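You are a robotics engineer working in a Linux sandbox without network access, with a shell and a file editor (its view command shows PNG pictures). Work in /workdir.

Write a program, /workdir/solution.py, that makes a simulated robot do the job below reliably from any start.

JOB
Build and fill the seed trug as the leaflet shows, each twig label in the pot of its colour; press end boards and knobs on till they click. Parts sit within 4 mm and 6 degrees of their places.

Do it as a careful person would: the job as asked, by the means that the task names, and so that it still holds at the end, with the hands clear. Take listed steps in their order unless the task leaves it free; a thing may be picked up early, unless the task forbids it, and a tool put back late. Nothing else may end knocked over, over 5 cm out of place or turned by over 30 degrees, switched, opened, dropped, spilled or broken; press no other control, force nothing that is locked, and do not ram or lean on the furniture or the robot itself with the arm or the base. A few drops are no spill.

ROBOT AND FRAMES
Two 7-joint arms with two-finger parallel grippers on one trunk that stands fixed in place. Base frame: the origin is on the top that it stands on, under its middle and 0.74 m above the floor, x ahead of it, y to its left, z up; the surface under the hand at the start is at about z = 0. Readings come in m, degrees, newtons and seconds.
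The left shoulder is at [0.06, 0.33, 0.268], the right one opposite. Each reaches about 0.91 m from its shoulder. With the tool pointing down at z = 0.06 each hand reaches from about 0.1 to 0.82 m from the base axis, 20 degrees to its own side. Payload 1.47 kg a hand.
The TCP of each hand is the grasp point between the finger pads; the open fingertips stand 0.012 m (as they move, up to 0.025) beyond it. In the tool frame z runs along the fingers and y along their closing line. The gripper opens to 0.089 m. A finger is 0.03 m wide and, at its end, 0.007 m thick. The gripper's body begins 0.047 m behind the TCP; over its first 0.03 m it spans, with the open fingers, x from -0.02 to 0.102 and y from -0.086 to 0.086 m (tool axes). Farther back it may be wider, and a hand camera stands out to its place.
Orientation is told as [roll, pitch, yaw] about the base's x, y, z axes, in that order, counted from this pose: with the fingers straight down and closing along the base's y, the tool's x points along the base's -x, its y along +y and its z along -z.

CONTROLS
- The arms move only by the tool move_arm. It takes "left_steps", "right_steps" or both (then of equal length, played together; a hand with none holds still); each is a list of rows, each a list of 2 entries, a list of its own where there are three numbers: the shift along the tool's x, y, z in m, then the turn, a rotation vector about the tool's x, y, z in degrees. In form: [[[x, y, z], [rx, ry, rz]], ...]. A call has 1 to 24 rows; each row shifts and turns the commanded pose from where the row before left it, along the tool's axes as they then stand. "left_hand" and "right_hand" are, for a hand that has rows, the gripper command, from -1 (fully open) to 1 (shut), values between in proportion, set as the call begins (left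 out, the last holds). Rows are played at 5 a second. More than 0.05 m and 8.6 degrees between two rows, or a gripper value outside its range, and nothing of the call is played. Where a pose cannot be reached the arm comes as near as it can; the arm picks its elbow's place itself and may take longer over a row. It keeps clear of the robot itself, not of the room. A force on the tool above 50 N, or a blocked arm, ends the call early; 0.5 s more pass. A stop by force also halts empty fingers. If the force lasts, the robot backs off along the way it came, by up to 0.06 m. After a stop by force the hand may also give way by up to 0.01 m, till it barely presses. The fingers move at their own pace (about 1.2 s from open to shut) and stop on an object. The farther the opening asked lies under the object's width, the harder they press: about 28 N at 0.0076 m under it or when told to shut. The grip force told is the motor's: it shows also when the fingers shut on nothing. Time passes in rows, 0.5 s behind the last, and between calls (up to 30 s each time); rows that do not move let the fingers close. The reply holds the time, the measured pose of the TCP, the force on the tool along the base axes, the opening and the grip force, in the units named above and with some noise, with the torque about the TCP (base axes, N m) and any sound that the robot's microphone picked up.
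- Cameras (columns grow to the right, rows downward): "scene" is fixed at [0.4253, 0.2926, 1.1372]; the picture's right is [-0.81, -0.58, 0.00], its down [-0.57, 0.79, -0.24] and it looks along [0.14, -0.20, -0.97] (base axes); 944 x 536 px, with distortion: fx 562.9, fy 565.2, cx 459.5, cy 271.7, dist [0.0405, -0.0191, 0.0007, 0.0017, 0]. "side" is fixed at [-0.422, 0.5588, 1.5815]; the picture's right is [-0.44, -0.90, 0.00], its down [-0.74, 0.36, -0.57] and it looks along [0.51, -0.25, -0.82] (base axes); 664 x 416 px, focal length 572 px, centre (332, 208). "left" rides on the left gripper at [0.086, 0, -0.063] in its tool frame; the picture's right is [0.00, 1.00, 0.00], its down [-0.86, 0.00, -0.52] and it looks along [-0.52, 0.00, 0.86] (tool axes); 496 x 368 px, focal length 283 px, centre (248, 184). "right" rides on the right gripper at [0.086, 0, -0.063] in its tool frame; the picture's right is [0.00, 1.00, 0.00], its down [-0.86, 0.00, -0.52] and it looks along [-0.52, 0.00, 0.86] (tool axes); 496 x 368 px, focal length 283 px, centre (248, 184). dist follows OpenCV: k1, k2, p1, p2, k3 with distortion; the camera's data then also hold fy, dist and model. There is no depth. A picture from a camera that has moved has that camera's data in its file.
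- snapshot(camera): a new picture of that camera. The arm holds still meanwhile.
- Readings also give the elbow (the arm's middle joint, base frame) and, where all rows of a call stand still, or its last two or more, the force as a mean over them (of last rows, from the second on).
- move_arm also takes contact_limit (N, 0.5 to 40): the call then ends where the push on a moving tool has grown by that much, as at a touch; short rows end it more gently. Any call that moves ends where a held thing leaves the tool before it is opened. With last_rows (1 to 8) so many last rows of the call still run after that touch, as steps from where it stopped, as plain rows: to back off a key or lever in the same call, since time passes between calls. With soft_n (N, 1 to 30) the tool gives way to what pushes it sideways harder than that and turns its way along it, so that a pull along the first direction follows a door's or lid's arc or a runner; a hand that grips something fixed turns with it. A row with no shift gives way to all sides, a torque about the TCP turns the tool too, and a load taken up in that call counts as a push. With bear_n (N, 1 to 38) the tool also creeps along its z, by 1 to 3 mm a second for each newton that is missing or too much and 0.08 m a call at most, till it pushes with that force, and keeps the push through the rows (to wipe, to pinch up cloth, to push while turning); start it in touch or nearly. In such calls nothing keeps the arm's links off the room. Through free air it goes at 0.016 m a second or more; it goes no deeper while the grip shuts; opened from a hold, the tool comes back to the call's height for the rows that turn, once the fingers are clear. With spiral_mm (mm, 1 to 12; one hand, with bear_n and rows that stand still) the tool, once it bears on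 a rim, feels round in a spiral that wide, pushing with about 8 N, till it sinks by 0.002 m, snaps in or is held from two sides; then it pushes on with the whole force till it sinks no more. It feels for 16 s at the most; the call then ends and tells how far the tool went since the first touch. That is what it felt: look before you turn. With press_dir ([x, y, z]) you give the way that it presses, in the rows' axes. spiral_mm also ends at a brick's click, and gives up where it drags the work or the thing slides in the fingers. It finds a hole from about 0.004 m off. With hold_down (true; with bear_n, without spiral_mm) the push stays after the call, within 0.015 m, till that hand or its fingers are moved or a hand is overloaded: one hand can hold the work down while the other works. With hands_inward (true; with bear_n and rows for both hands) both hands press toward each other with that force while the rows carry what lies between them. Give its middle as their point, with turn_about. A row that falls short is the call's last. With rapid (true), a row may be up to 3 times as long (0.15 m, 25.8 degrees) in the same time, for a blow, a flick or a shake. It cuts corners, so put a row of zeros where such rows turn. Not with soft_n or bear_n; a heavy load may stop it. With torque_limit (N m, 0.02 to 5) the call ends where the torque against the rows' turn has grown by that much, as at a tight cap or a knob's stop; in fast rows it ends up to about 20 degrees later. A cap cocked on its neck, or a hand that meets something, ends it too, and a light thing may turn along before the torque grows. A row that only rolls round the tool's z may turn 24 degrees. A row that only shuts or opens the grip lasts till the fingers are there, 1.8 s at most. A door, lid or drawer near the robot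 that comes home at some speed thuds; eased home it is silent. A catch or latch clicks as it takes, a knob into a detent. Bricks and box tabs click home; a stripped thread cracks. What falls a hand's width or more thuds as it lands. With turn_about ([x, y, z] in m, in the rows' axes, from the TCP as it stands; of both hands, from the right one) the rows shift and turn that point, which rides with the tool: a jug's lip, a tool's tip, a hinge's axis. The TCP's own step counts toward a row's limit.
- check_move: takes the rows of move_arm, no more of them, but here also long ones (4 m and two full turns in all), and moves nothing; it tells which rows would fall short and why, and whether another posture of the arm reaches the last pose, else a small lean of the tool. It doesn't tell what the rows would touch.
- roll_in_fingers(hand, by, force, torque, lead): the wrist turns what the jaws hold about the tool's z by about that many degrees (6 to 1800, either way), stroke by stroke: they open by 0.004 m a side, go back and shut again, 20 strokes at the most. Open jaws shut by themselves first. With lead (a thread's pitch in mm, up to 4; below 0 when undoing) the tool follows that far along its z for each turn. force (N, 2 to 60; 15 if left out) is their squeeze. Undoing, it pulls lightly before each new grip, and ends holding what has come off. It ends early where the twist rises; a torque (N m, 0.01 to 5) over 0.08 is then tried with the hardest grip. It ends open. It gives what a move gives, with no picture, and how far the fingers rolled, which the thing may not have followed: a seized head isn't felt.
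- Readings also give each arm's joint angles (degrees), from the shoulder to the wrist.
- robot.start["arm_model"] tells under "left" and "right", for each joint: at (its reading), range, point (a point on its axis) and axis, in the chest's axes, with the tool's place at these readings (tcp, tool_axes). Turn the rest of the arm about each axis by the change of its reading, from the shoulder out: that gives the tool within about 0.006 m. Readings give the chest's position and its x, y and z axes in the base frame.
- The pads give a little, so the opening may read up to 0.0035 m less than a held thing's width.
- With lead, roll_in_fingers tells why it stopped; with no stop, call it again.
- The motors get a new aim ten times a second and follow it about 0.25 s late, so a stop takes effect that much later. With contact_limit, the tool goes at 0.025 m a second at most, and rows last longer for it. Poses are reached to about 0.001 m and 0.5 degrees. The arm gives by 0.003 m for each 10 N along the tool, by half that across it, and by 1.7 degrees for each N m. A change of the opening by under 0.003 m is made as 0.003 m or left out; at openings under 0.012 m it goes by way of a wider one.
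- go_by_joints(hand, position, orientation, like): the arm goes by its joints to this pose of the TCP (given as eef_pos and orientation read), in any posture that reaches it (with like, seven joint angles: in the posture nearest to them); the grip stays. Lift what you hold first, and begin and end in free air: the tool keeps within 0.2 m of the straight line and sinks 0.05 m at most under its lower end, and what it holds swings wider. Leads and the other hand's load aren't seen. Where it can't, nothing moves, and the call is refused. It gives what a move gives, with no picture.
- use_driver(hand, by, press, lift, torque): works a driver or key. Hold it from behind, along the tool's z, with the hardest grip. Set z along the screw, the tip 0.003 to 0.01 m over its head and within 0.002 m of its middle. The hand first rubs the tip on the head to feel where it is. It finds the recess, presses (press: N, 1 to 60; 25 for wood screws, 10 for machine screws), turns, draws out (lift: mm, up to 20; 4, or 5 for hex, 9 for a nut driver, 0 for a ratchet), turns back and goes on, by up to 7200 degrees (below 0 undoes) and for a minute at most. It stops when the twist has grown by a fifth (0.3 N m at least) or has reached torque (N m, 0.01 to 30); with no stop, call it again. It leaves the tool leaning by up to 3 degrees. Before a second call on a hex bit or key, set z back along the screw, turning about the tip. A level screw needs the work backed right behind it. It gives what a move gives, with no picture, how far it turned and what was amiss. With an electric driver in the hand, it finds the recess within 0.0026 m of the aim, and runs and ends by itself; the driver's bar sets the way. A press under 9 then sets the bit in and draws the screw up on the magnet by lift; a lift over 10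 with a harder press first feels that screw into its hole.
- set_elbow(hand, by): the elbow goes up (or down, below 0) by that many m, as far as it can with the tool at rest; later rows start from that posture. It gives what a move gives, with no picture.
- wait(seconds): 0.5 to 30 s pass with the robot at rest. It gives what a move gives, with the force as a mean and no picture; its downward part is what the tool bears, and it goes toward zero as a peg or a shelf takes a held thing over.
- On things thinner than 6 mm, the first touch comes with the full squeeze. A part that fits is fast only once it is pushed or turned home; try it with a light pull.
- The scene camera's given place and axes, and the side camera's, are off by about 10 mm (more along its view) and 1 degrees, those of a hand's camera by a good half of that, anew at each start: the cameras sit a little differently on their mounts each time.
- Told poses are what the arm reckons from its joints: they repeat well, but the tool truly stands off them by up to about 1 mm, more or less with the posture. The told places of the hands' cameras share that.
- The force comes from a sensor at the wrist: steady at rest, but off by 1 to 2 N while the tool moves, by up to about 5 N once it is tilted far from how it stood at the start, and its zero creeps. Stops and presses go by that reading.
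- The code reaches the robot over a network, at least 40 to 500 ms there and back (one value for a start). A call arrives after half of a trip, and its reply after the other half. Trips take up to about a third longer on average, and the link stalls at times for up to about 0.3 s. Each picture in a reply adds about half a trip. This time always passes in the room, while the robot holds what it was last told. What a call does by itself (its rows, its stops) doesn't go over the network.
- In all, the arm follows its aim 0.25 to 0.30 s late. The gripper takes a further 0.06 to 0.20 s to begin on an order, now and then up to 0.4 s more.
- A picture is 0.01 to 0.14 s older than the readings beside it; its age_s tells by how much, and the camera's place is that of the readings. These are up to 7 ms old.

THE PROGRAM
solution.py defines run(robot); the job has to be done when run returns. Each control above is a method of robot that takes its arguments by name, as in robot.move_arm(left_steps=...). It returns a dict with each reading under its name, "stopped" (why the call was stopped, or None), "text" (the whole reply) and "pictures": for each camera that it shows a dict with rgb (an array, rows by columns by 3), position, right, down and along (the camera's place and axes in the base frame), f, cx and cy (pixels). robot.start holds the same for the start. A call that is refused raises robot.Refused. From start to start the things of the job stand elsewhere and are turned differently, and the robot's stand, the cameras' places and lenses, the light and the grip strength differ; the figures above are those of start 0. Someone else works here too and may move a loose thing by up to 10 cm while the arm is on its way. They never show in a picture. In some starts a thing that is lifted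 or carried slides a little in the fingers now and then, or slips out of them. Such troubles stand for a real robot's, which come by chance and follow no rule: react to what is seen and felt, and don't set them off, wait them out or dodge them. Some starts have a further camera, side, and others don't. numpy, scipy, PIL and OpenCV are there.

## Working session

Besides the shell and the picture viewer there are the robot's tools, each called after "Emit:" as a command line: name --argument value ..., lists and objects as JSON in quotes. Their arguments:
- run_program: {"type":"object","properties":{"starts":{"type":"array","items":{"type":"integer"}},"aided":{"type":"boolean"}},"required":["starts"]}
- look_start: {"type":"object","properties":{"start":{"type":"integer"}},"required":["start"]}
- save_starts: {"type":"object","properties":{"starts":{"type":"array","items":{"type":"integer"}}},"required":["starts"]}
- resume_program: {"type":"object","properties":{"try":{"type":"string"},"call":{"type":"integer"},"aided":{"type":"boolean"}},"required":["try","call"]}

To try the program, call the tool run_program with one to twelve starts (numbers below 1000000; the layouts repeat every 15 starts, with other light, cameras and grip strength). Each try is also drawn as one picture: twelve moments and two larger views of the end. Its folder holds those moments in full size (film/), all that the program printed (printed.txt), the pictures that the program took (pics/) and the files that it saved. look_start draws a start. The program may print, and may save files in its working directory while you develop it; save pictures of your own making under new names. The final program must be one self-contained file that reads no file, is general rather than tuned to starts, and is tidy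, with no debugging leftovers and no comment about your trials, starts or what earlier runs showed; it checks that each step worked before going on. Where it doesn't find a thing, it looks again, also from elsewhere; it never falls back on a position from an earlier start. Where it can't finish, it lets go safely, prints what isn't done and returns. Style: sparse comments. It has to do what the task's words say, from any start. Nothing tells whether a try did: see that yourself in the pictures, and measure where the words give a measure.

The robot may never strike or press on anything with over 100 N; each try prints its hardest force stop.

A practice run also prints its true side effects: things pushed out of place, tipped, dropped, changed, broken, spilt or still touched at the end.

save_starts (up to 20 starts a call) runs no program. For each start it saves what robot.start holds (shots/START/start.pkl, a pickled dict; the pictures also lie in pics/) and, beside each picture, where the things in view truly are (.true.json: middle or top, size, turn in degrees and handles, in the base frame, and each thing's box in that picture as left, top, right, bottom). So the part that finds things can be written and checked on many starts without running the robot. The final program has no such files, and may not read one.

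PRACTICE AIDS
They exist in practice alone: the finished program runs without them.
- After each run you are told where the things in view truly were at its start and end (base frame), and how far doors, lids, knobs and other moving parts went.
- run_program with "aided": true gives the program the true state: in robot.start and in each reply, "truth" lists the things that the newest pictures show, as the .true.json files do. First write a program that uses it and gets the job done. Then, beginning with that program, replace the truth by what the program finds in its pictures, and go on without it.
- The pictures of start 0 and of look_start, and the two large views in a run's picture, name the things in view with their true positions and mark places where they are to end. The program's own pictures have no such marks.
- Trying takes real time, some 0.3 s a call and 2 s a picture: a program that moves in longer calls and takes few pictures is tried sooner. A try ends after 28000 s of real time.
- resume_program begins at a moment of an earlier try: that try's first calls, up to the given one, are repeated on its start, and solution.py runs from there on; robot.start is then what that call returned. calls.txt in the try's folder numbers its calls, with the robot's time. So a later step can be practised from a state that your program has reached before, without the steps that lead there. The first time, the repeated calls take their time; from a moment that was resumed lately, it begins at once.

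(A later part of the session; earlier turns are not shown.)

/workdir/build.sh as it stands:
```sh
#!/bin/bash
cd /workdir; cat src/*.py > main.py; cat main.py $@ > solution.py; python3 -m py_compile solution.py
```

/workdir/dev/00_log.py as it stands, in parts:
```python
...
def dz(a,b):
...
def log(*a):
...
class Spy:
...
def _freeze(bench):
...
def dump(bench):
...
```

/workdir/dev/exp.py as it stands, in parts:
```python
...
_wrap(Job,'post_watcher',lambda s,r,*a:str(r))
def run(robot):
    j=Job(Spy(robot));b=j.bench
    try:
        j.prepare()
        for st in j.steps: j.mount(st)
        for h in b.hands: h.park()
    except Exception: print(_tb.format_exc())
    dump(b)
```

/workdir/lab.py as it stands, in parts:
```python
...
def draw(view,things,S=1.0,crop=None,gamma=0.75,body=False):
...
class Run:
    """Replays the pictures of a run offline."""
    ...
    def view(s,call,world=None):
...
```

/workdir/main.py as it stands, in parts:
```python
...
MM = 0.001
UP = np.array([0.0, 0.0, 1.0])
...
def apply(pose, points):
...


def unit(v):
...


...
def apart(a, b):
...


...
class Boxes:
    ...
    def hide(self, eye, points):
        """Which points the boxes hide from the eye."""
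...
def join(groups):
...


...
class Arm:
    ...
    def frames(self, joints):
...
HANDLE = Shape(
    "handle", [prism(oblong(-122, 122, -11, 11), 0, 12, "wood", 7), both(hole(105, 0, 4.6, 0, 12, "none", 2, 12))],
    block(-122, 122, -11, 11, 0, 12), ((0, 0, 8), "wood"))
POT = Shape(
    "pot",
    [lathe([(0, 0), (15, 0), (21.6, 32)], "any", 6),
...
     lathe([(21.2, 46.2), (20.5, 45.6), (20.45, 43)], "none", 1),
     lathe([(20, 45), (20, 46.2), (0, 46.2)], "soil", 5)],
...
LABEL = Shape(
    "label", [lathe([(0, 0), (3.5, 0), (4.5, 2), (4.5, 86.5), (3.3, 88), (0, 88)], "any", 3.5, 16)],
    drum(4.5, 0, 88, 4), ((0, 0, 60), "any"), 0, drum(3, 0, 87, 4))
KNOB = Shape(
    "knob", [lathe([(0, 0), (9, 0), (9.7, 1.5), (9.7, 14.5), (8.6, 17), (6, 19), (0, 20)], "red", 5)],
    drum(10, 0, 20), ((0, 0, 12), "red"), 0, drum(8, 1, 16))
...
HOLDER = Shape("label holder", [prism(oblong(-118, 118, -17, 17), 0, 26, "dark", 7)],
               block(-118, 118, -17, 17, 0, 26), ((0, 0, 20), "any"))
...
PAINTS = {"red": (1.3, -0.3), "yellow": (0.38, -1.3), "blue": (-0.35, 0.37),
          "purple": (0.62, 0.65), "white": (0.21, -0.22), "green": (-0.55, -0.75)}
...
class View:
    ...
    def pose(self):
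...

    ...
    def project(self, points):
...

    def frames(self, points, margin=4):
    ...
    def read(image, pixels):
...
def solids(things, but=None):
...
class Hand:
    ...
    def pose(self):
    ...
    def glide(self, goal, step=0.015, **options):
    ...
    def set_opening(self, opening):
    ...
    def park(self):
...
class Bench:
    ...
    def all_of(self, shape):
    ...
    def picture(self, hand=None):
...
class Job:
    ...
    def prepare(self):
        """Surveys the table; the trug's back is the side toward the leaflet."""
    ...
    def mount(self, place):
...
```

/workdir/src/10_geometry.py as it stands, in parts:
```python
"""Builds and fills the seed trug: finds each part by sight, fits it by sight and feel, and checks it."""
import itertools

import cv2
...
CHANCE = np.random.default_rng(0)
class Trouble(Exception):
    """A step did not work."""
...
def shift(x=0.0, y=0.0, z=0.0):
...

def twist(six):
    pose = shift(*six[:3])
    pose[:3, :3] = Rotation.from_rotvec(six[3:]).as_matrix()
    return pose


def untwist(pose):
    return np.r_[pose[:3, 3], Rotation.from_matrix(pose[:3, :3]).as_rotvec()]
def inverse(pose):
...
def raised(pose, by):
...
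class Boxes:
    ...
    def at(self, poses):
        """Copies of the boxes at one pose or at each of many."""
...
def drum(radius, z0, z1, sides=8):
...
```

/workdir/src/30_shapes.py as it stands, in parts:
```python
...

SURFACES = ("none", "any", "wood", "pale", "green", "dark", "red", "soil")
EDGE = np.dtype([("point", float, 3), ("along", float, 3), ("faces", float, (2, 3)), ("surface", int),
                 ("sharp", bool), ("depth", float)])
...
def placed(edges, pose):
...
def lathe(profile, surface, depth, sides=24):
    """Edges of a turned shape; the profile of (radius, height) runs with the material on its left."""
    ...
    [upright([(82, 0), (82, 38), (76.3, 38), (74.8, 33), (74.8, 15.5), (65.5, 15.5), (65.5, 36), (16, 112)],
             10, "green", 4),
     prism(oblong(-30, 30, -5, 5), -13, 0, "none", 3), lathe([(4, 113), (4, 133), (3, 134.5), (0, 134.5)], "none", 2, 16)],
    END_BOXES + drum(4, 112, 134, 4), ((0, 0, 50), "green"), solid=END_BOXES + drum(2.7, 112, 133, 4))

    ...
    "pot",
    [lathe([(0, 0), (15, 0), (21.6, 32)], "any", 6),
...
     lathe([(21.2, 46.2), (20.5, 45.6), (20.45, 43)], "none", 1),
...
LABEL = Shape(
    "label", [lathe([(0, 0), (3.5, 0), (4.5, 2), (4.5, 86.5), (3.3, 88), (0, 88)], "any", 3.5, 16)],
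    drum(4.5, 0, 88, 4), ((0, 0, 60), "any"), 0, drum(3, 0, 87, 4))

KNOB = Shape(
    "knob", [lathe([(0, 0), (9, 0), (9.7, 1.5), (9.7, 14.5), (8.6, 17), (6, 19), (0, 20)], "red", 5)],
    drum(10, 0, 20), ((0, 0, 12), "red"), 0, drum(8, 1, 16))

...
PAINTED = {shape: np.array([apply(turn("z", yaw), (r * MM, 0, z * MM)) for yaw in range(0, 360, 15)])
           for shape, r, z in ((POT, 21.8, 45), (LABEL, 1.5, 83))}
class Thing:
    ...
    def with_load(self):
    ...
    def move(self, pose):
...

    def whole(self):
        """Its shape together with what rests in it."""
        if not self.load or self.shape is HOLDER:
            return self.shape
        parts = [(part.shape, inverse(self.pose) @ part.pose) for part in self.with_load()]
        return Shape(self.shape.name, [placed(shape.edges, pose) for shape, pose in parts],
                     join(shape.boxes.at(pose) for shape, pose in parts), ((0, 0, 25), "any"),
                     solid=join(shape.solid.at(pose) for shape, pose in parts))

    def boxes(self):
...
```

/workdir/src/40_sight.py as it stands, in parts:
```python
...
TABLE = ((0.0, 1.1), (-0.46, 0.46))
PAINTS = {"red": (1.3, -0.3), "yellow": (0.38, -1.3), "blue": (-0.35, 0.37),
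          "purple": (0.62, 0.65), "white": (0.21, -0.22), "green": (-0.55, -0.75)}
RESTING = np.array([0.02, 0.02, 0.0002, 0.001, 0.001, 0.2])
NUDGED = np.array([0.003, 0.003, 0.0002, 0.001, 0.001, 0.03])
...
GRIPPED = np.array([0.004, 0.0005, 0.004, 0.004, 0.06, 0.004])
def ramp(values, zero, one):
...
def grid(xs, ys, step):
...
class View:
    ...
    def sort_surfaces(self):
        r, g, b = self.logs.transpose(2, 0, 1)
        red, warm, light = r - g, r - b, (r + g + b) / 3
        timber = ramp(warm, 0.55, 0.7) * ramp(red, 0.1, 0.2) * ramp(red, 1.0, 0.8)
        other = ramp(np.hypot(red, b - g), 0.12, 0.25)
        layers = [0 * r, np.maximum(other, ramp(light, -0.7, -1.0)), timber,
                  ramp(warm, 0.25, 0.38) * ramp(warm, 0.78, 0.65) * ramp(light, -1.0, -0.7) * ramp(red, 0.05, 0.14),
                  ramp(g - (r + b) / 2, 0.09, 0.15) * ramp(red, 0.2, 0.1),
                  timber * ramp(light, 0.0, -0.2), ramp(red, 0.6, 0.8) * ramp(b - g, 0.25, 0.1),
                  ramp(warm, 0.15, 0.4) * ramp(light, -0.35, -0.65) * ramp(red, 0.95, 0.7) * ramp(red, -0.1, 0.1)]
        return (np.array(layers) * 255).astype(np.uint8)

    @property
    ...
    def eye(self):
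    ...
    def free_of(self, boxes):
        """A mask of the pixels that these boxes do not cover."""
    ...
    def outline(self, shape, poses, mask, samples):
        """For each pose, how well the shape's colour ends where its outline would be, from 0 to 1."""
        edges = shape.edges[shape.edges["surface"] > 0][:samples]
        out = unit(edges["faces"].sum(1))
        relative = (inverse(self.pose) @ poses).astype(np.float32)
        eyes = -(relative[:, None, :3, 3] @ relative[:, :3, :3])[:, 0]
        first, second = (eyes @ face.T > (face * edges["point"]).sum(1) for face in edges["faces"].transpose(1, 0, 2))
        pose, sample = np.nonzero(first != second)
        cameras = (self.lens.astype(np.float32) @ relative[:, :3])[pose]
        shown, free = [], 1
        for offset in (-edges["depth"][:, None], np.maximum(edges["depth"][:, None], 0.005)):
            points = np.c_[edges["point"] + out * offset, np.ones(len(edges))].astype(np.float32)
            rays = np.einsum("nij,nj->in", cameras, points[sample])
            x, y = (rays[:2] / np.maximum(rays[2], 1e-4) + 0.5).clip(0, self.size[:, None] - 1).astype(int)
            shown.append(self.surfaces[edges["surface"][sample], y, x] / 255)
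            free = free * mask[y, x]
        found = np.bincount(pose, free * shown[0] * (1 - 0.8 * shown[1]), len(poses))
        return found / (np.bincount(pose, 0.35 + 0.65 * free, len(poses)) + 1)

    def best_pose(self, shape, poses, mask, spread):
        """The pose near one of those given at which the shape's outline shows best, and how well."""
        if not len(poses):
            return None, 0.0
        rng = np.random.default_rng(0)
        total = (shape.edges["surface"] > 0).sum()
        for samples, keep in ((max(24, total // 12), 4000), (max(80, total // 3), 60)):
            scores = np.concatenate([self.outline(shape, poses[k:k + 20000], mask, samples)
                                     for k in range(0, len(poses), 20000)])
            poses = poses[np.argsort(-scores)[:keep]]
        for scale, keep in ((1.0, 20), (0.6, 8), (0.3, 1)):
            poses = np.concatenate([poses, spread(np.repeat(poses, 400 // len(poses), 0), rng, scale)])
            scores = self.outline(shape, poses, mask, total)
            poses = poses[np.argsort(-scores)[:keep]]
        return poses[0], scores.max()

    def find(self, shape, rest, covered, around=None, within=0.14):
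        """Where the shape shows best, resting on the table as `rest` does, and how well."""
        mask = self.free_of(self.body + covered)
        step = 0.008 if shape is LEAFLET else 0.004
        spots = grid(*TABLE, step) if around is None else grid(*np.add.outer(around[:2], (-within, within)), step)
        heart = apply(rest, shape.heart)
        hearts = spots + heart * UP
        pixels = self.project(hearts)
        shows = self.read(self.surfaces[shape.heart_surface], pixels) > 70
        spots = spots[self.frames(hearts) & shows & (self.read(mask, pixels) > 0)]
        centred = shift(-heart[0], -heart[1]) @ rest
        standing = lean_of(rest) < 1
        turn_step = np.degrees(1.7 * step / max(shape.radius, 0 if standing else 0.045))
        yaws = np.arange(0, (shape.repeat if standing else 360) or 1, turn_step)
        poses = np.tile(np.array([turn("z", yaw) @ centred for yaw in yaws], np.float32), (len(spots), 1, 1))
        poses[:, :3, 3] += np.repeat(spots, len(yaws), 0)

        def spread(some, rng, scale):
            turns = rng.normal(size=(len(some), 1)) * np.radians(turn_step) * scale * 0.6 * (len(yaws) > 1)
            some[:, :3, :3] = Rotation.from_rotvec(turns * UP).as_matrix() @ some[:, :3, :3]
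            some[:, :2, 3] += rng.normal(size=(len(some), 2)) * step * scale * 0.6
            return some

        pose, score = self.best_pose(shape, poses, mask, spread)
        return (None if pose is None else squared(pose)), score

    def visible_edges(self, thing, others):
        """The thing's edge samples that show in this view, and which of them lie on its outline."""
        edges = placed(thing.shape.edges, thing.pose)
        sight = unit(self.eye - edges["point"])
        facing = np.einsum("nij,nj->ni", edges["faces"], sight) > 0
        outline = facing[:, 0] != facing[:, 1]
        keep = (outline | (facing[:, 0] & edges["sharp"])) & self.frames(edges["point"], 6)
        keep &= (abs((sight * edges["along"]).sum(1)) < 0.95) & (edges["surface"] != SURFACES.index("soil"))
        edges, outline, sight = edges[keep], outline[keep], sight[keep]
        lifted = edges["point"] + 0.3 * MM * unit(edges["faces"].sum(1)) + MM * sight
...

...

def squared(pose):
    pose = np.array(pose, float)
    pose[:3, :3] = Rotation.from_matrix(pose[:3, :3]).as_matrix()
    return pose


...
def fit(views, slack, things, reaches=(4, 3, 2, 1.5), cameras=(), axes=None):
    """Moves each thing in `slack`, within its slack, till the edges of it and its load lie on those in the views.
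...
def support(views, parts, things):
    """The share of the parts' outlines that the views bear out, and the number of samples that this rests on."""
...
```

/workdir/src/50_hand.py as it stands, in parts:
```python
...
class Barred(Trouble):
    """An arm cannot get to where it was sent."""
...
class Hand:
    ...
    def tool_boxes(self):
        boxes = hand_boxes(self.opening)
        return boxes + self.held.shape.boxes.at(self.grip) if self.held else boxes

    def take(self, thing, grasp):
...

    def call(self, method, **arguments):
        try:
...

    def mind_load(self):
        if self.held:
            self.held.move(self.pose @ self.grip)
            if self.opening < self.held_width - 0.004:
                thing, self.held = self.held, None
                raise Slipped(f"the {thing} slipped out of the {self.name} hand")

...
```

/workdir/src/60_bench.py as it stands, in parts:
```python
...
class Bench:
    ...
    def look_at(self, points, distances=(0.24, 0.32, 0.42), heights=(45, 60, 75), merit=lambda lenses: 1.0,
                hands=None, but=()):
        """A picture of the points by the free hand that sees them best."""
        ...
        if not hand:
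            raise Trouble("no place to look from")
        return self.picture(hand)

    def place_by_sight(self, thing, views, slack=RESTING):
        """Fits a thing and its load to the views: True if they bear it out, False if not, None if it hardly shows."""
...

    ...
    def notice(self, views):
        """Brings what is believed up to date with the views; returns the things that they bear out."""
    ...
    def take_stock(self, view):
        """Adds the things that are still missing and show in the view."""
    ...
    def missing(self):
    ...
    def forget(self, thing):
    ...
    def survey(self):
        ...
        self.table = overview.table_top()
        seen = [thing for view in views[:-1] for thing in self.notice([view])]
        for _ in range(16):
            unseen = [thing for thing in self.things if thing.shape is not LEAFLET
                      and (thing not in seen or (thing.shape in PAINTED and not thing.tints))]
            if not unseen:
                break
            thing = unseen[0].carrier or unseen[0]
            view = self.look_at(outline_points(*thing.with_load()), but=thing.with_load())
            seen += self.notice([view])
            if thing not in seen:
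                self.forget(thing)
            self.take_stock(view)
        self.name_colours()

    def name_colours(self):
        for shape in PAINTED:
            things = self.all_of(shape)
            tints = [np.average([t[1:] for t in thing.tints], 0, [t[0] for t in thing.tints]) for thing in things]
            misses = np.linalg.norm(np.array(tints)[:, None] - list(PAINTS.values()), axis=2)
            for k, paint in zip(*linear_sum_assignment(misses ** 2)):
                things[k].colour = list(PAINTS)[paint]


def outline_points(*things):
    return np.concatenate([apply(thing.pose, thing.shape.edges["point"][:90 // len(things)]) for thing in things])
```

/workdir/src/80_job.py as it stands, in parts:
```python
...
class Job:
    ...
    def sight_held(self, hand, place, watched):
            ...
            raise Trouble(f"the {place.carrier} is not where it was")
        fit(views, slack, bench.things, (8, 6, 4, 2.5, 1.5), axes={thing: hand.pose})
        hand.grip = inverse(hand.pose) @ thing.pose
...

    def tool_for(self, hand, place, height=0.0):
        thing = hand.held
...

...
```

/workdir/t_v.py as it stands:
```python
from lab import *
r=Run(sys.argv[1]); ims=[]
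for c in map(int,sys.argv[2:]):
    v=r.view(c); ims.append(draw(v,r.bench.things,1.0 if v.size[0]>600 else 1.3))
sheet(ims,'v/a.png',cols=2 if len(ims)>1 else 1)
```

```bash
cd /workdir && sed -n '/^ 3[0-9] /,$p' runs/014_start0/log.txt | grep -v PIC| cut -c1-330 | head -42;  OMP_NUM_THREADS=1 python t_v.py 014 $(grep PIC runs/014_start0/log.txt | tail -4 | awk '{print $1}')
```

```text
 30   . move r 20  t102 [430.2, -469.8, 383.4] F [0.0, 0.4, -0.1] w88.7 q [6, -14, -22, 104, -6, 91, 61] 
 31   . move r 20  t106 [150.6, -667.6, 324.5] F [0.1, 0.0, 0.6] w88.7 q [-11, -41, -45, 124, -28, 88, 28] 
 32   . move l 20  t111 [515.9, -107.9, 226.1] F [0.2, -0.8, 0.0] w26.5 q [31, 35, 20, 71, -12, 77, 55] 
 34   . move l 23 conta=7 t117 [516.2, -106.0, 132.0] F [0.3, -0.5, -0.1] w26.5 q [29, 38, 20, 81, -14, 63, 58] 
 35   . move l 1 left_=1 t118 [516.2, -106.3, 131.9] F [0.4, -0.9, 0.0] w9.9 q [29, 38, 20, 81, -14, 63, 58] 
 36   . move l 13  t121 [516.3, -105.5, 227.5] F [0.2, -0.2, -1.4] w8.2 q [30, 35, 21, 71, -12, 77, 56] 
 36 pick end board left tilt 0 (516.1 -104.7 113.8 y-174.2 l0.4) cpu0.8
 37   . move l 21  t126 [613.7, 22.4, 221.8] F [0.2, -0.5, -1.1] w8.2 q [26, 34, 4, 71, -2, 75, 120] 
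 38   . move r 19  t131 [532.7, -287.7, 410.3] F [0.0, -0.6, 0.2] w88.7 q [9, -25, -8, 126, 14, 46, 113] 
 39   . move r 18  t135 [502.2, -90.8, 211.5] F [0.0, -0.4, 0.3] w88.7 q [37, -8, -5, 141, 92, 9, 79] 
 39 post_watcher True cpu0.4
 40   . move l 19 conta=6 t139 [614.4, 20.6, 161.5] F [0.5, -0.8, 0.3] w8.2 q [25, 36, 6, 78, -4, 66, 121] stopped in row 16 (left hand): TOUCH
 42 HELD end board slide [1.1 0.5 6.9 | 0.4 -0.8 0.2] carrier [0.3 1.4 0.0 | 0.0 0.0 -0.0] sup [[0.11, 79.0], [0.72, 40.0]] [[0.74, 46.0], [1.0, 76.0]] off [2.2 1.4 -26.6 | 0.5 -0.7 0.1]
 43   . move l 5 conta=6 t141 [613.1, 18.2, 161.2] F [0.0, -0.4, 0.4] w8.2 q [26, 36, 6, 78, -4, 66, 122] stopped in row 4 (left hand): TOUCH
 45 HELD end board slide [3.6 0.5 8.7 | 0.2 -1.8 0.2] carrier [0.1 -0.1 0.1 | 0.0 0.0 0.1] sup [[0.14, 79.0], [0.72, 43.0]] [[0.74, 46.0], [1.0, 75.0]] off [2.7 0.0 -24.5 | -0.1 -1.2 0.3]
 46   . move l 5 conta=6 t142 [613.5, 18.4, 161.1] F [0.6, -0.7, 0.6] w8.2 q [26, 36, 5, 77, -5, 67, 122] stopped in row 3 (left hand): TOUCH
 48 HELD end board slide [5.3 0.3 10.9 | 0.2 -3.5 0.3] carrier [-0.5 -0.4 -0.0 | 0.0 -0.0 -0.0] sup [[0.2, 79.0], [0.63, 43.0]] [[0.81, 42.0], [1.0, 75.0]] off [5.3 -0.4 -22.2 | -0.3 -2.2 0.4]
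 49   . move l 5 conta=6 t145 [615.0, 16.3, 160.9] F [-0.5, 2.6, 4.8] w8.2 q [28, 38, 4, 74, -6, 70, 124] 
 50   . move l 16 conta=5 t146 [615.5, 16.4, 161.2] F [0.2, 0.6, 0.7] w8.2 q [28, 39, 4, 73, -6, 70, 124] stopped in row 5 (left hand): TOUCH
 51   . move l 6 bear_=9 t148 [615.5, 16.3, 161.1] F [-0.3, 3.3, 8.3] w8.2 q [28, 38, 4, 74, -6, 70, 124] 
 52   . move l 16 conta=5 t149 [615.3, 16.1, 161.1] F [-0.1, 0.9, 0.8] w8.2 q [28, 38, 4, 74, -6, 70, 124] stopped in row 5 (left hand): TOUCH
 53   . move l 6 bear_=9 spira=3 t167 [614.7, 18.0, 158.8] F [-0.3, -0.9, 7.0] w8.2 q [28, 38, 3, 75, -6, 68, 123] the left tool went since the first touch: [-0.0006, 0.0021, -0.0022]
 54   . move l 15 conta=5 t168 [614.8, 17.5, 158.8] F [-0.7, -0.1, 0.8] w8.2 q [28, 38, 3, 75, -6, 68, 123] stopped in row 5 (left hand): TOUCH
 55   . move l 4  t170 [614.7, 17.6, 159.5] F [-0.4, -0.3, -1.3] w8.2 q [28, 37, 3, 75, -5, 68, 123] 
 56   . move l 4 conta=6 t171 [614.4, 15.0, 158.5] F [0.0, 0.2, 1.4] w8.2 q [29, 38, 3, 74, -6, 70, 123] 
 58 HELD end board slide [2.3 0.7 13.9 | 0.5 -4.1 0.4] carrier [-0.2 1.7 0.0 | -0.0 -0.0 -0.6] sup [[0.19, 63.0], [0.83, 41.0]] [[0.97, 35.0], [1.0, 67.0]] off [1.8 0.9 -16.7 | 0.3 -0.2 -0.5]
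 59   . move l 4 conta=6 t173 [613.7, 14.3, 159.2] F [0.3, 0.2, -1.0] w8.2 q [29, 38, 3, 74, -6, 70, 123] 
 60   . move l 13 conta=5 t174 [614.1, 14.0, 158.7] F [0.2, -0.5, 0.3] w8.2 q [29, 38, 3, 74, -6, 69, 123] stopped in row 5 (left hand): TOUCH
 61   . move l 6 bear_=9 t176 [614.6, 14.0, 158.6] F [-0.4, 0.4, 8.8] w8.2 q [29, 38, 3, 74, -6, 69, 123] 
 62   . move l 13 conta=5 t178 [614.6, 14.2, 158.5] F [-0.1, -0.9, 0.3] w8.2 q [29, 38, 3, 74, -6, 69, 123] stopped in row 5 (left hand): TOUCH
 63   . move l 6 bear_=9 spira=3 t195 [611.9, 13.0, 156.4] F [0.7, -0.3, 6.4] w8.2 q [30, 37, 2, 76, -5, 68, 123] the left tool went since the first touch: [-0.002, -0.0014, -0.0019]
 64   . move l 12 conta=5 t196 [611.3, 13.2, 156.5] F [1.2, -0.6, 0.1] w8.2 q [30, 37, 2, 76, -5, 67, 123] stopped in row 5 (left hand): TOUCH
 65   . move l 5  t198 [609.8, 14.0, 162.7] F [0.5, -0.8, -1.0] w8.2 q [30, 37, 2, 76, -5, 69, 123] 
 66   . move l 5 conta=6 t200 [613.0, 14.5, 160.0] F [-0.6, -0.7, -1.5] w8.2 q [30, 38, 2, 74, -5, 69, 122] 
 68 HELD end board slide [2.0 0.5 16.1 | 0.3 -4.1 0.4] carrier [1.6 0.2 0.0 | -0.0 -0.0 -0.2] sup [[0.19, 63.0], [0.95, 41.0]] [[0.94, 34.0], [1.0, 68.0]] off [1.7 0.9 -15.9 | -0.0 -0.3 -0.1]
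 69   . move l 4 conta=6 t202 [612.4, 14.0, 163.3] F [0.0, -0.5, -1.2] w8.2 q [30, 38, 2, 74, -5, 70, 123] 
 70   . move l 14 conta=5 t204 [612.6, 14.2, 156.6] F [-0.3, -0.4, 0.2] w8.2 q [30, 38, 2, 75, -5, 69, 123] stopped in row 8 (left hand): TOUCH
 71   . move l 6 bear_=9 t206 [613.6, 13.4, 156.4] F [-1.4, 0.6, 8.5] w8.2 q [30, 38, 2, 74, -5, 69, 123] 
 72   . move l 11 conta=5 t207 [613.4, 13.6, 156.4] F [-0.4, -0.4, -0.2] w8.2 q [30, 38, 2, 74, -5, 69, 123] stopped in row 5 (left hand): TOUCH
 73   . move l 6 bear_=9 spira=3 t224 [610.7, 12.6, 154.4] F [0.9, -1.1, 5.4] w8.2 q [31, 37, 1, 76, -4, 68, 122] the left tool went since the first touch: [-0.0025, -0.0007, -0.0019]
 74   . move l 10 conta=5 t226 [610.8, 12.8, 154.4] F [0.8, -1.5, 0.1] w8.2 q [31, 38, 1, 76, -4, 68, 122] stopped in row 5 (left hand): TOUCH
 75   . move l 6  t228 [609.5, 14.3, 165.2] F [0.6, -0.3, -0.3] w8.2 q [31, 37, 1, 74, -4, 70, 122] 
```

View /workdir/v/a.png

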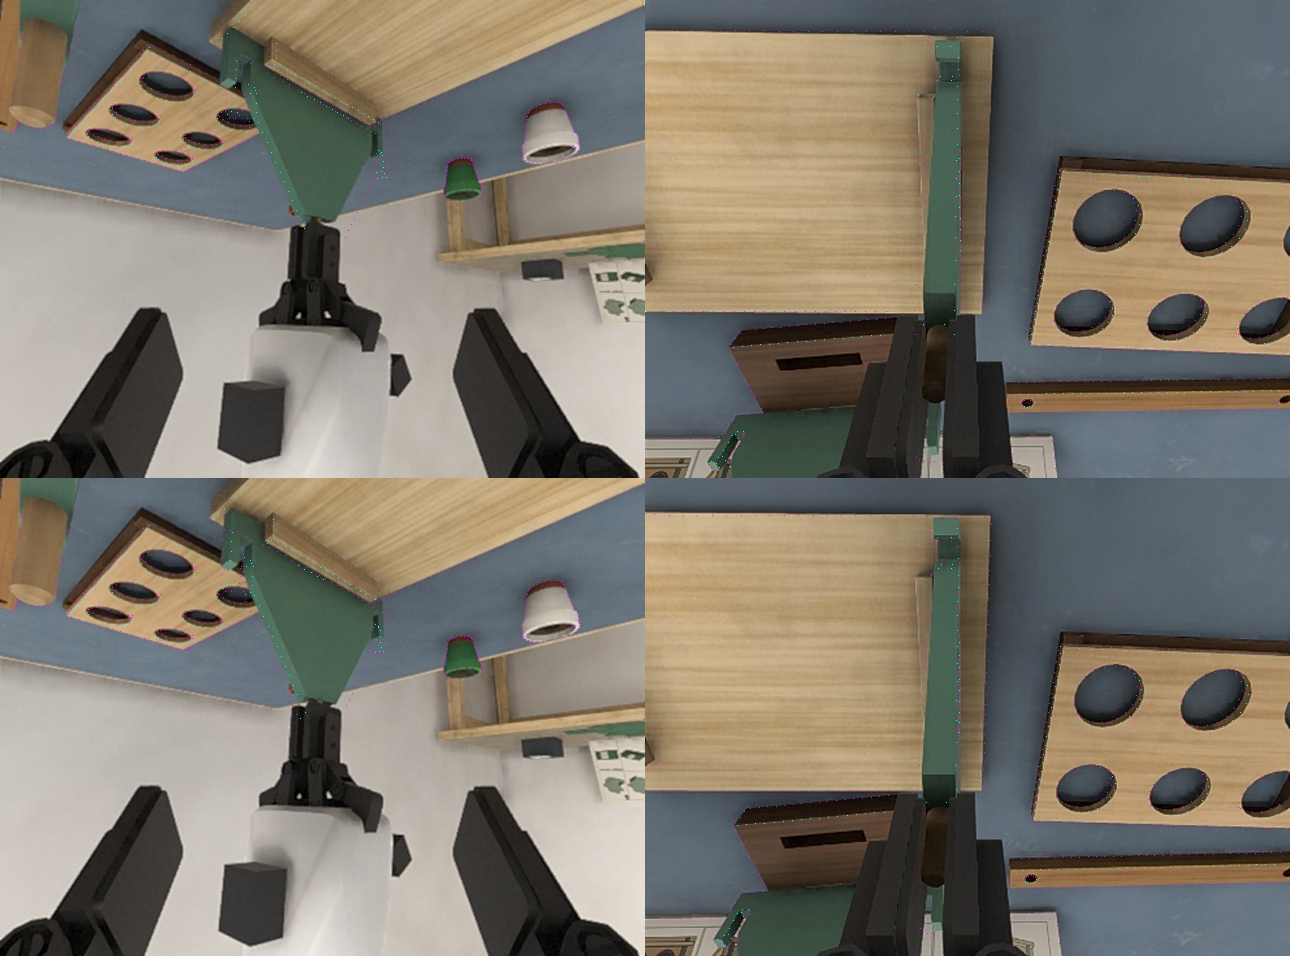

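```bash
cd /workdir && cat > t_c.py <<'E'
from lab import *
import collections
r=Run('012'); P=collections.defaultdict(list); best=(9,None)
for c in r.calls[1:]:
    v=r.view(c); b=r.bench
    if not b.all_of(LABEL) or not b.all_of(LABEL)[0].colour: continue
    for t in b.all_of(LABEL)+b.all_of(POT):
        d=apart(v.pose,t.pose); s=unit(v.eye-t.pose[:3,3])
        if d>.42 or s[2]>.8: continue
        for z in (range(24,88,3) if t.shape is LABEL else range(1,46,3)):
            rad=4.5 if t.shape is LABEL else (15+z*.206 if z<32 else 23.2)
            p=(t.pose[:3,3]+UP*z*MM+unit(s*[1,1,0])*rad*MM)[None]
            if v.frames(p)[0] and not (solids(b.things,t)+v.body).hide(v.eye,p+s*.002)[0]:
                R,G,B=v.read(v.logs,v.project(p))[0]; P[t.shape.name,z,t.colour].append((R-G,B-G,(R+G+B)/3))
    t=b.all_of(HOLDER)[0]
    if v.frames(apply(t.pose,[[0,0,.05]]))[0] and apart(v.pose,t.pose)<best[0] and unit(v.eye-t.pose[:3,3])[2]<.8: best=(apart(v.pose,t.pose),c)
for name,zs in (('label',range(24,88,6)),('pot',range(1,46,6))):
    for z in zs: print(name,z,' '.join('%s %s'%(c[:3],np.median(P[name,z,c],0).round(1)) for c in PAINTS if P[name,z,c]))
print(best); v=r.view(best[1]); u=v.project(apply(r.bench.all_of(HOLDER)[0].pose,[[0,0,.05]]))[0]
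Image.fromarray(draw(v,[],4,(u[0]-110,u[1]-70,u[0]+110,u[1]+70))).save('v/a.png')
E
OMP_NUM_THREADS=1 python t_c.py
```

```text
label 24 red [ 0.6 -0.6 -1.5] yel [ 0.6 -0.6 -1.1] blu [ 0.5 -0.6 -1.9] pur [ 0.5 -0.6 -1.4] whi [ 0.5 -0.5 -1.3] gre [ 0.6 -0.6 -2.1]
label 30 red [ 0.5 -0.7 -1.6] yel [ 0.5 -0.6 -1.1] blu [ 0.4 -0.6 -1.4] pur [ 0.5 -0.6 -1.3] whi [ 0.5 -0.6 -1.4] gre [ 0.5 -0.7 -1.6]
label 36 red [ 0.4 -0.6 -1.2] yel [ 0.5 -0.5 -0.9] blu [ 0.4 -0.5 -1.1] pur [ 0.4 -0.6 -1.2] whi [ 0.4 -0.6 -1.2] gre [ 0.4 -0.5 -1.1]
label 42 red [ 0.4 -0.7 -1.2] yel [ 0.4 -0.6 -1. ] blu [ 0.2 -0.5 -0.6] pur [ 0.5 -0.6 -1.3] whi [ 0.4 -0.6 -1.2]
label 48 red [ 0.4 -0.5  0. ] yel [ 0.4 -0.5  0.1] blu [ 0.3 -0.5 -0.1] pur [ 0.4 -0.6 -0.3] whi [ 0.4 -0.6 -0.6]
label 54 yel [ 0.4 -0.5  0.3] blu [ 0.3 -0.5 -0.1] pur [ 0.4 -0.5  0.1] whi [ 0.4 -0.5  0. ]
label 60 yel [ 0.3 -0.5  0.3] blu [ 0.3 -0.5 -0.1] pur [ 0.4 -0.5  0.1] whi [ 0.4 -0.5  0. ]
label 66 yel [ 0.4 -0.5  0.2] blu [ 0.3 -0.4 -0. ] pur [ 0.4 -0.5  0.1] whi [ 0.4 -0.5  0. ]
label 72 yel [ 0.4 -0.5  0.1] blu [-0.1  0.2 -0.7] pur [ 0.4 -0.5  0.3] whi [ 0.3 -0.4  0.1]
label 78 blu [-0.1  0.2 -0.5] whi [ 0.2 -0.2  0.4]
label 84 blu [ 0.   0.1 -0.4] whi [ 0.2 -0.2  0.3]
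pot 1 yel [ 0.  -0.  -0.7] blu [ 0.1 -0.  -0.9] whi [ 0.   0.  -0.7]
pot 7 yel [ 1.  -0.7 -1.8] blu [ 0.7 -0.3 -1.6] whi [ 0.2 -0.  -1.1]
pot 13 yel [ 0.5 -1.2 -1. ] whi [ 1.  -0.7 -1.8]
pot 19 yel [ 0.4 -1.6 -0.7] whi [ 0.2 -0.2 -0.3]
pot 25 yel [ 0.4 -1.6 -0.6] whi [ 0.2 -0.2 -0.2]
pot 31 yel [ 0.4 -1.7 -0.6] whi [ 0.2 -0.2 -0.1]
pot 37 yel [ 0.4 -1.8 -0.6] whi [ 0.2 -0.2 -0.1]
pot 43 yel [ 0.4 -1.8 -0.3] whi [ 0.2 -0.2  0.4]
(np.float64(0.4954558919875693), 70)
```

View /workdir/v/a.png

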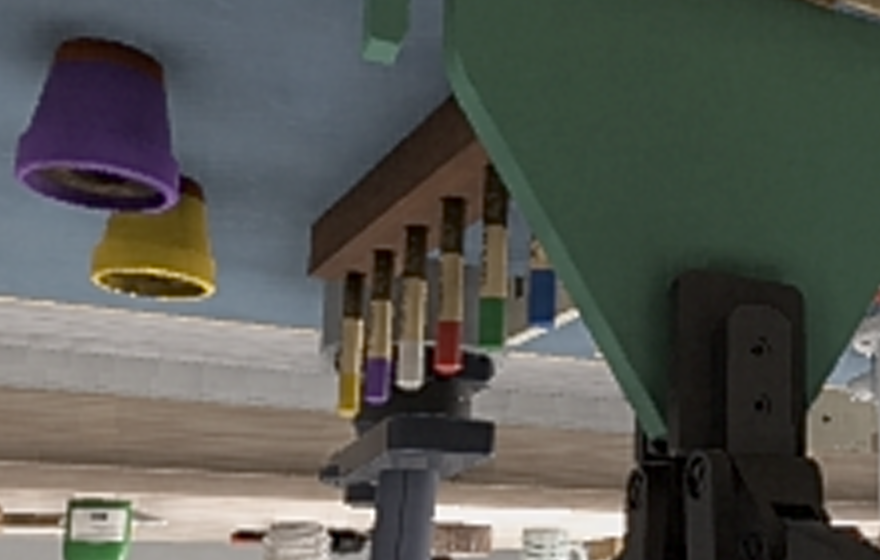

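```bash
cd /workdir && python - <<'E'
s=open('src/30_shapes.py').read()
s=s.replace('''SURFACES = ("none", "any", "wood", "pale", "green", "dark", "red", "soil")
''','''PAINTS = {"red": (1.3, -0.3), "yellow": (0.38, -1.4), "blue": (-0.35, 0.37),
          "purple": (0.62, 0.65), "white": (0.21, -0.22), "green": (-0.55, -0.75)}
SURFACES = ("none", "any", "paint", "wood", "pale", "sage", "dark", "ruddy", "soil", *PAINTS)
''')
s=s.replace('''10, "green", 4),''','''10, "sage", 4),''').replace('((0, 0, 50), "green")','((0, 0, 50), "sage")')
s=s.replace('''(0, 20)], "red", 5)],
    drum(10, 0, 20), ((0, 0, 12), "red")''','''(0, 20)], "ruddy", 5)],
    drum(10, 0, 20), ((0, 0, 12), "ruddy")''')
s=s.replace('''    [lathe([(0, 0), (15, 0), (21.6, 32)], "any", 6),
     lathe([(21.6, 32), (23.1, 33.5), (23.3, 44.5), (22.4, 45.8), (21.2, 46.2)], "any", 3),''','''    [lathe([(0, 0), (15, 0), (16.9, 9)], "any", 6), lathe([(16.9, 9), (21.6, 32)], "paint", 6),
     lathe([(21.6, 32), (23.1, 33.5), (23.3, 44.5), (22.4, 45.8), (21.2, 46.2)], "paint", 2),''')
s=s.replace('''    "label", [lathe([(0, 0), (3.5, 0), (4.5, 2), (4.5, 86.5), (3.3, 88), (0, 88)], "any", 3.5, 16)],
    drum(4.5, 0, 88, 4), ((0, 0, 60), "any")''','''    "label",
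    [lathe([(0, 0), (3.5, 0), (4.5, 2), (4.5, 42)], "dark", 3.5, 16), lathe([(4.5, 42), (4.5, 71)], "wood", 3.5, 16),
     lathe([(4.5, 71), (4.5, 86.5), (3.3, 88), (0, 88)], "paint", 3.5, 16)],
    drum(4.5, 0, 88, 4), ((0, 0, 57), "any")''')
s=s.replace('''        """Its shape together with what rests in it."""
        if not self.load or self.shape is HOLDER:
            return self.shape
''','''        """Its shape in its colour, together with what rests in it."""
        if not self.load or self.shape is HOLDER:
            shape = copy.copy(self.shape)
            shape.edges = self.edges()
            return shape
''')
s=s.replace('''    def whole(self):''','''    def edges(self):
        edges = self.shape.edges.copy()
        edges["surface"][edges["surface"] == SURFACES.index("paint")] = SURFACES.index(self.colour or "any")
        return edges

    def whole(self):''')
open('src/30_shapes.py','w').write(s)
s=open('src/10_geometry.py').read()
s=s.replace('import itertools\n','import copy\nimport itertools\n')
open('src/10_geometry.py','w').write(s)

s=open('src/40_sight.py').read()
a=s.index('PAINTS = {'); b=s.index('RESTING =')
s=s[:a]+s[b:]
s=s.replace('''        layers = [0 * r, np.maximum(other, ramp(light, -0.7, -1.0)), timber,
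''','''        other = np.maximum(other, ramp(light, -0.7, -1.0))
        layers = [0 * r, other, other, timber,
''')
s=s.replace('''        return (np.array(layers) * 255).astype(np.uint8)
''','''        for paint in PAINTS.values():
            likeness = (red + 1j * (b - g)) / complex(*paint)
            depth = ramp(abs(likeness), 0.45, 0.65) * ramp(abs(likeness), 2.0, 1.6)
            layers.append(depth * ramp(abs(np.angle(likeness)), 0.42, 0.25))
        return (np.array(layers) * 255).astype(np.uint8)
''')
s=s.replace('''        edges = placed(thing.shape.edges, thing.pose)
        sight''','''        edges = placed(thing.edges(), thing.pose)
        sight''')
s=s.replace('''        """For each pose, how well the shape's colour ends where its outline would be, from 0 to 1."""''','''        """For each pose, at how many samples the shape's colour ends on its outline, and out of how many."""''')
s=s.replace('''        found = np.bincount(pose, free * shown[0] * (1 - 0.8 * shown[1]), len(poses))
        return found / (np.bincount(pose, 0.35 + 0.65 * free, len(poses)) + 1)
''','''        found = np.bincount(pose, free * shown[0] * (1 - 0.8 * shown[1]), len(poses))
        return found, np.bincount(pose, 0.35 + 0.65 * free, len(poses))
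''')
a=s.index('    def best_pose('); b=s.index('    def find(')
s=s[:a]+s[b:]
s=s.replace('''        def spread(some, rng, scale):
            turns = rng.normal(size''','''        def spread(some, scale):
            turns = CHANCE.normal(size''').replace('+= rng.normal(','+= CHANCE.normal(')
s=s.replace('''        pose, score = self.best_pose(shape, poses, mask, spread)
        return (None if pose is None else squared(pose)), score
''','''        return best_pose({self: mask}, shape, poses, spread)
''')
s=s.replace('''def squared(pose):
    pose = np.array(pose, float)
    pose[:3, :3] = Rotation.from_matrix(pose[:3, :3]).as_matrix()
    return pose
''','''def best_pose(masks, shape, poses, spread):
    """The pose near one of those given at which the shape's outline shows best in the views, and how well."""
    if not len(poses):
        return None, 0.0

    def best(some, samples, keep):
        parts = np.array_split(some, len(some) // 20000 + 1)
        found, count = np.sum([np.hstack([view.outline(shape, part, mask, samples) for part in parts])
                               for view, mask in masks.items()], 0)
        scores = found / (count + 1)
        return some[np.argsort(-scores)[:keep]], scores.max()

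    total = (shape.edges["surface"] > 0).sum()
    for samples, keep in ((max(24, total // 12), 4000), (max(80, total // 3), 60)):
        poses, score = best(poses, samples, keep)
    for scale, keep in ((1.0, 20), (0.6, 8), (0.3, 1)):
        poses, score = best(np.concatenate([poses, spread(np.repeat(poses, 400 // len(poses), 0), scale)]), total, keep)
    pose = np.array(poses[0], float)
    pose[:3, :3] = Rotation.from_matrix(pose[:3, :3]).as_matrix()
    return pose, score
''')
open('src/40_sight.py','w').write(s)

s=open('src/10_geometry.py').read()
s=s.replace('''def twist(six):
    pose = shift(*six[:3])
    pose[:3, :3] = Rotation.from_rotvec(six[3:]).as_matrix()
    return pose
''','''def twist(six):
    """The pose for a shift and a rotation vector, or one pose for each of many."""
    six = np.asarray(six, float)
    pose = np.tile(np.eye(4), six.shape[:-1] + (1, 1))
    pose[..., :3, 3], pose[..., :3, :3] = six[..., :3], Rotation.from_rotvec(six[..., 3:]).as_matrix()
    return pose
''')
open('src/10_geometry.py','w').write(s)

s=open('src/50_hand.py').read()
s=s.replace('''        return boxes + self.held.shape.boxes.at(self.grip) if self.held else boxes
''','''        if self.held:
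            sunk = inverse(self.pose) @ raised(self.held.pose, -0.02)
            boxes += self.held.shape.boxes.at([self.grip, sunk])
        return boxes
''')
s=s.replace('''    def call(self, method''','''    def find_slide(self, views):
        """Searches the views for how the held part has slid in the fingers."""
        steps = np.array([0.004, 0, 0.004, 0, 0.07, 0])
        slides = twist(list(itertools.product(range(-7, 8), [0], range(-2, 13), [0], range(-10, 11), [0])) * steps)
        pads = self.pose @ shift(z=0.012)

        def spread(some, scale):
            return pads @ twist(CHANCE.normal(size=(len(some), 6)) * steps * scale * 0.6) @ inverse(pads) @ some

        pose, _ = best_pose({view: view.free_of(view.body) for view in views}, self.held.whole(),
                            pads @ slides @ shift(z=-0.012) @ inverse(self.grasp.pose), spread)
        self.held.move(pose)

    def call(self, method''')
open('src/50_hand.py','w').write(s)

s=open('src/60_bench.py').read()
s=s.replace('''        raise Trouble("no place to look from")''','''        raise Barred("no place to look from")''')
s=s.replace('''    def place_by_sight(''','''    def sweep(self, order):
        """Pictures of one patch of the table after another, from above and then from lower down."""
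        patch = grid((-0.12, 0.13), (-0.12, 0.13), 0.04) + 0.02 * UP
        for heights in ((65, 80, 90), (40, 55)):
            for points in sorted((centre + patch for centre in grid((0.15, 0.9), (-0.25, 0.26), 0.24)), key=order):
                with contextlib.suppress(Barred):
                    yield self.look_at(points, (0.3, 0.38), heights)

    def place_by_sight(''')
a=s.index('        seen = [thing for view in views[:-1]'); b=s.index('    def name_colours(')
s=s[:a]+'''        seen = [thing for view in views[:-1] for thing in self.notice([view])]

        def well_seen(points):
            hiding = solids(self.things)
            return np.any([view.frames(points, 15) & ~(hiding + view.body).hide(view.eye, points) for view in views], 0)

        sweep = self.sweep(lambda points: well_seen(points).mean())
        for _ in range(50):
            unseen = [thing for thing in self.things if thing not in seen or (thing.shape in PAINTED and not thing.tints)]
            if unseen:
                thing = unseen[0].carrier or unseen[0]
                view = self.look_at(outline_points(*thing.with_load()), but=thing.with_load())
                seen += self.notice([view])
                if thing not in seen:
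                    self.forget(thing)
            elif self.missing():
                view = next(sweep, None)
                if not view:
                    break
                seen += self.notice([view])
            else:
                return self.name_colours()
            self.take_stock(view)
        raise Trouble("not found: " + ", ".join(shape.name for shape in self.missing()))

'''+s[b:]
open('src/60_bench.py','w').write(s)
s=open('src/10_geometry.py').read()
s=s.replace('import copy\n','import contextlib\nimport copy\n')
open('src/10_geometry.py','w').write(s)

s=open('src/80_job.py').read()
a=s.index('        fit(views, slack, bench.things, (8'); b=s.index('    def tool_for(')
s=s[:a]+'''        tries = []
        for search in (False, True):
            if search:
                hand.find_slide(views)
            fit(views, slack, bench.things, (6, 4, 2.5, 1.5), axes={thing: hand.pose})
            tries.append((support(views, [thing], bench.things)[0], thing.pose))
            if tries[-1][0] > 0.75:
                break
        share, pose = max(tries, key=lambda one: one[0])
        thing.move(pose)
        hand.grip = inverse(hand.pose) @ pose
        return views

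'''+s[b:]
open('src/80_job.py','w').write(s)
E
cat > t_h.py <<'E'
from lab import *
r=Run(sys.argv[1]); cs=list(map(int,sys.argv[2:])); vs=[r.view(c,cs[0]) for c in cs]; b=r.bench
h=[h for h in b.hands if h.held][0]; t=h.held; t0=time.time()
print(support(vs,[t],b.things)); h.grasp=type('G',(),{'pose':inverse(h.grip)})
h.find_slide(vs); print(dz(np.eye(4),inverse(h.pose)@t.pose@h.grasp.pose),time.time()-t0)
fit(vs,{t:GRIPPED},b.things,(6,4,2.5,1.5),axes={t:h.pose}); print(dz(np.eye(4),inverse(h.pose)@t.pose@h.grasp.pose),support(vs,[t],b.things))
E
./build.sh dev/00_log.py dev/exp.py; OMP_NUM_THREADS=1 python t_h.py 014 41 42; OMP_NUM_THREADS=1 python t_h.py 014 42; OMP_NUM_THREADS=1 python t_s.py | grep -o "(np.*"
```

```text
(np.float64(0.2222222222222222), 117)
[2.5 -0.0 36.2 | -0.0 -0.1 -0.0] 0.1149301528930664
[0.5 0.0 33.7 | -0.1 0.2 -0.1] (np.float64(0.9506172839506173), 81)
(np.float64(0.5641025641025641), 39)
[7.6 0.0 51.0 | 0.0 -3.1 0.0] 0.05887651443481445
[9.0 -0.2 50.2 | -0.1 -5.4 -0.2] (np.float64(0.5925925925925926), 27)
(np.float64(0.375), 24)
(np.float64(0.9583333333333334), 24)
```

```bash
cd /workdir && python - <<'E'
s=open('dev/exp.py').read()
a=s.index('def run(')
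s=s[:a]+'''def run(robot):
    j=Job(Spy(robot));b=j.bench
    try:
        j.prepare(); _pickle.dump(_freeze(b),open('world.pkl','wb'))
        for st in j.steps:
            if st.shape in (HANDLE,KNOB) and not all(x.thing for x in j.steps[:2]): continue
            if st.shape is LABEL and not any(x.thing and x.colour==st.colour for x in j.steps): continue
            try: j.mount(st)
            except Trouble as e:
                log('TROUBLE',e); print(Spy.calls,e)
                if any(h.held for h in b.hands): break
                for h in b.hands: b.picture(h)
                for h in b.hands:
                    if h.opening<0.004: h.set_opening(0.03)
                    if h.pose[2,3]<0.2: h.glide(raised(h.pose,0.05))
        for h in b.hands: h.park()
        b.picture()
    except Exception: print(_tb.format_exc()[-600:])
    dump(b)
'''
open('dev/exp.py','w').write(s)
E
./build.sh dev/00_log.py dev/exp.py
```

```text
(no output)
```

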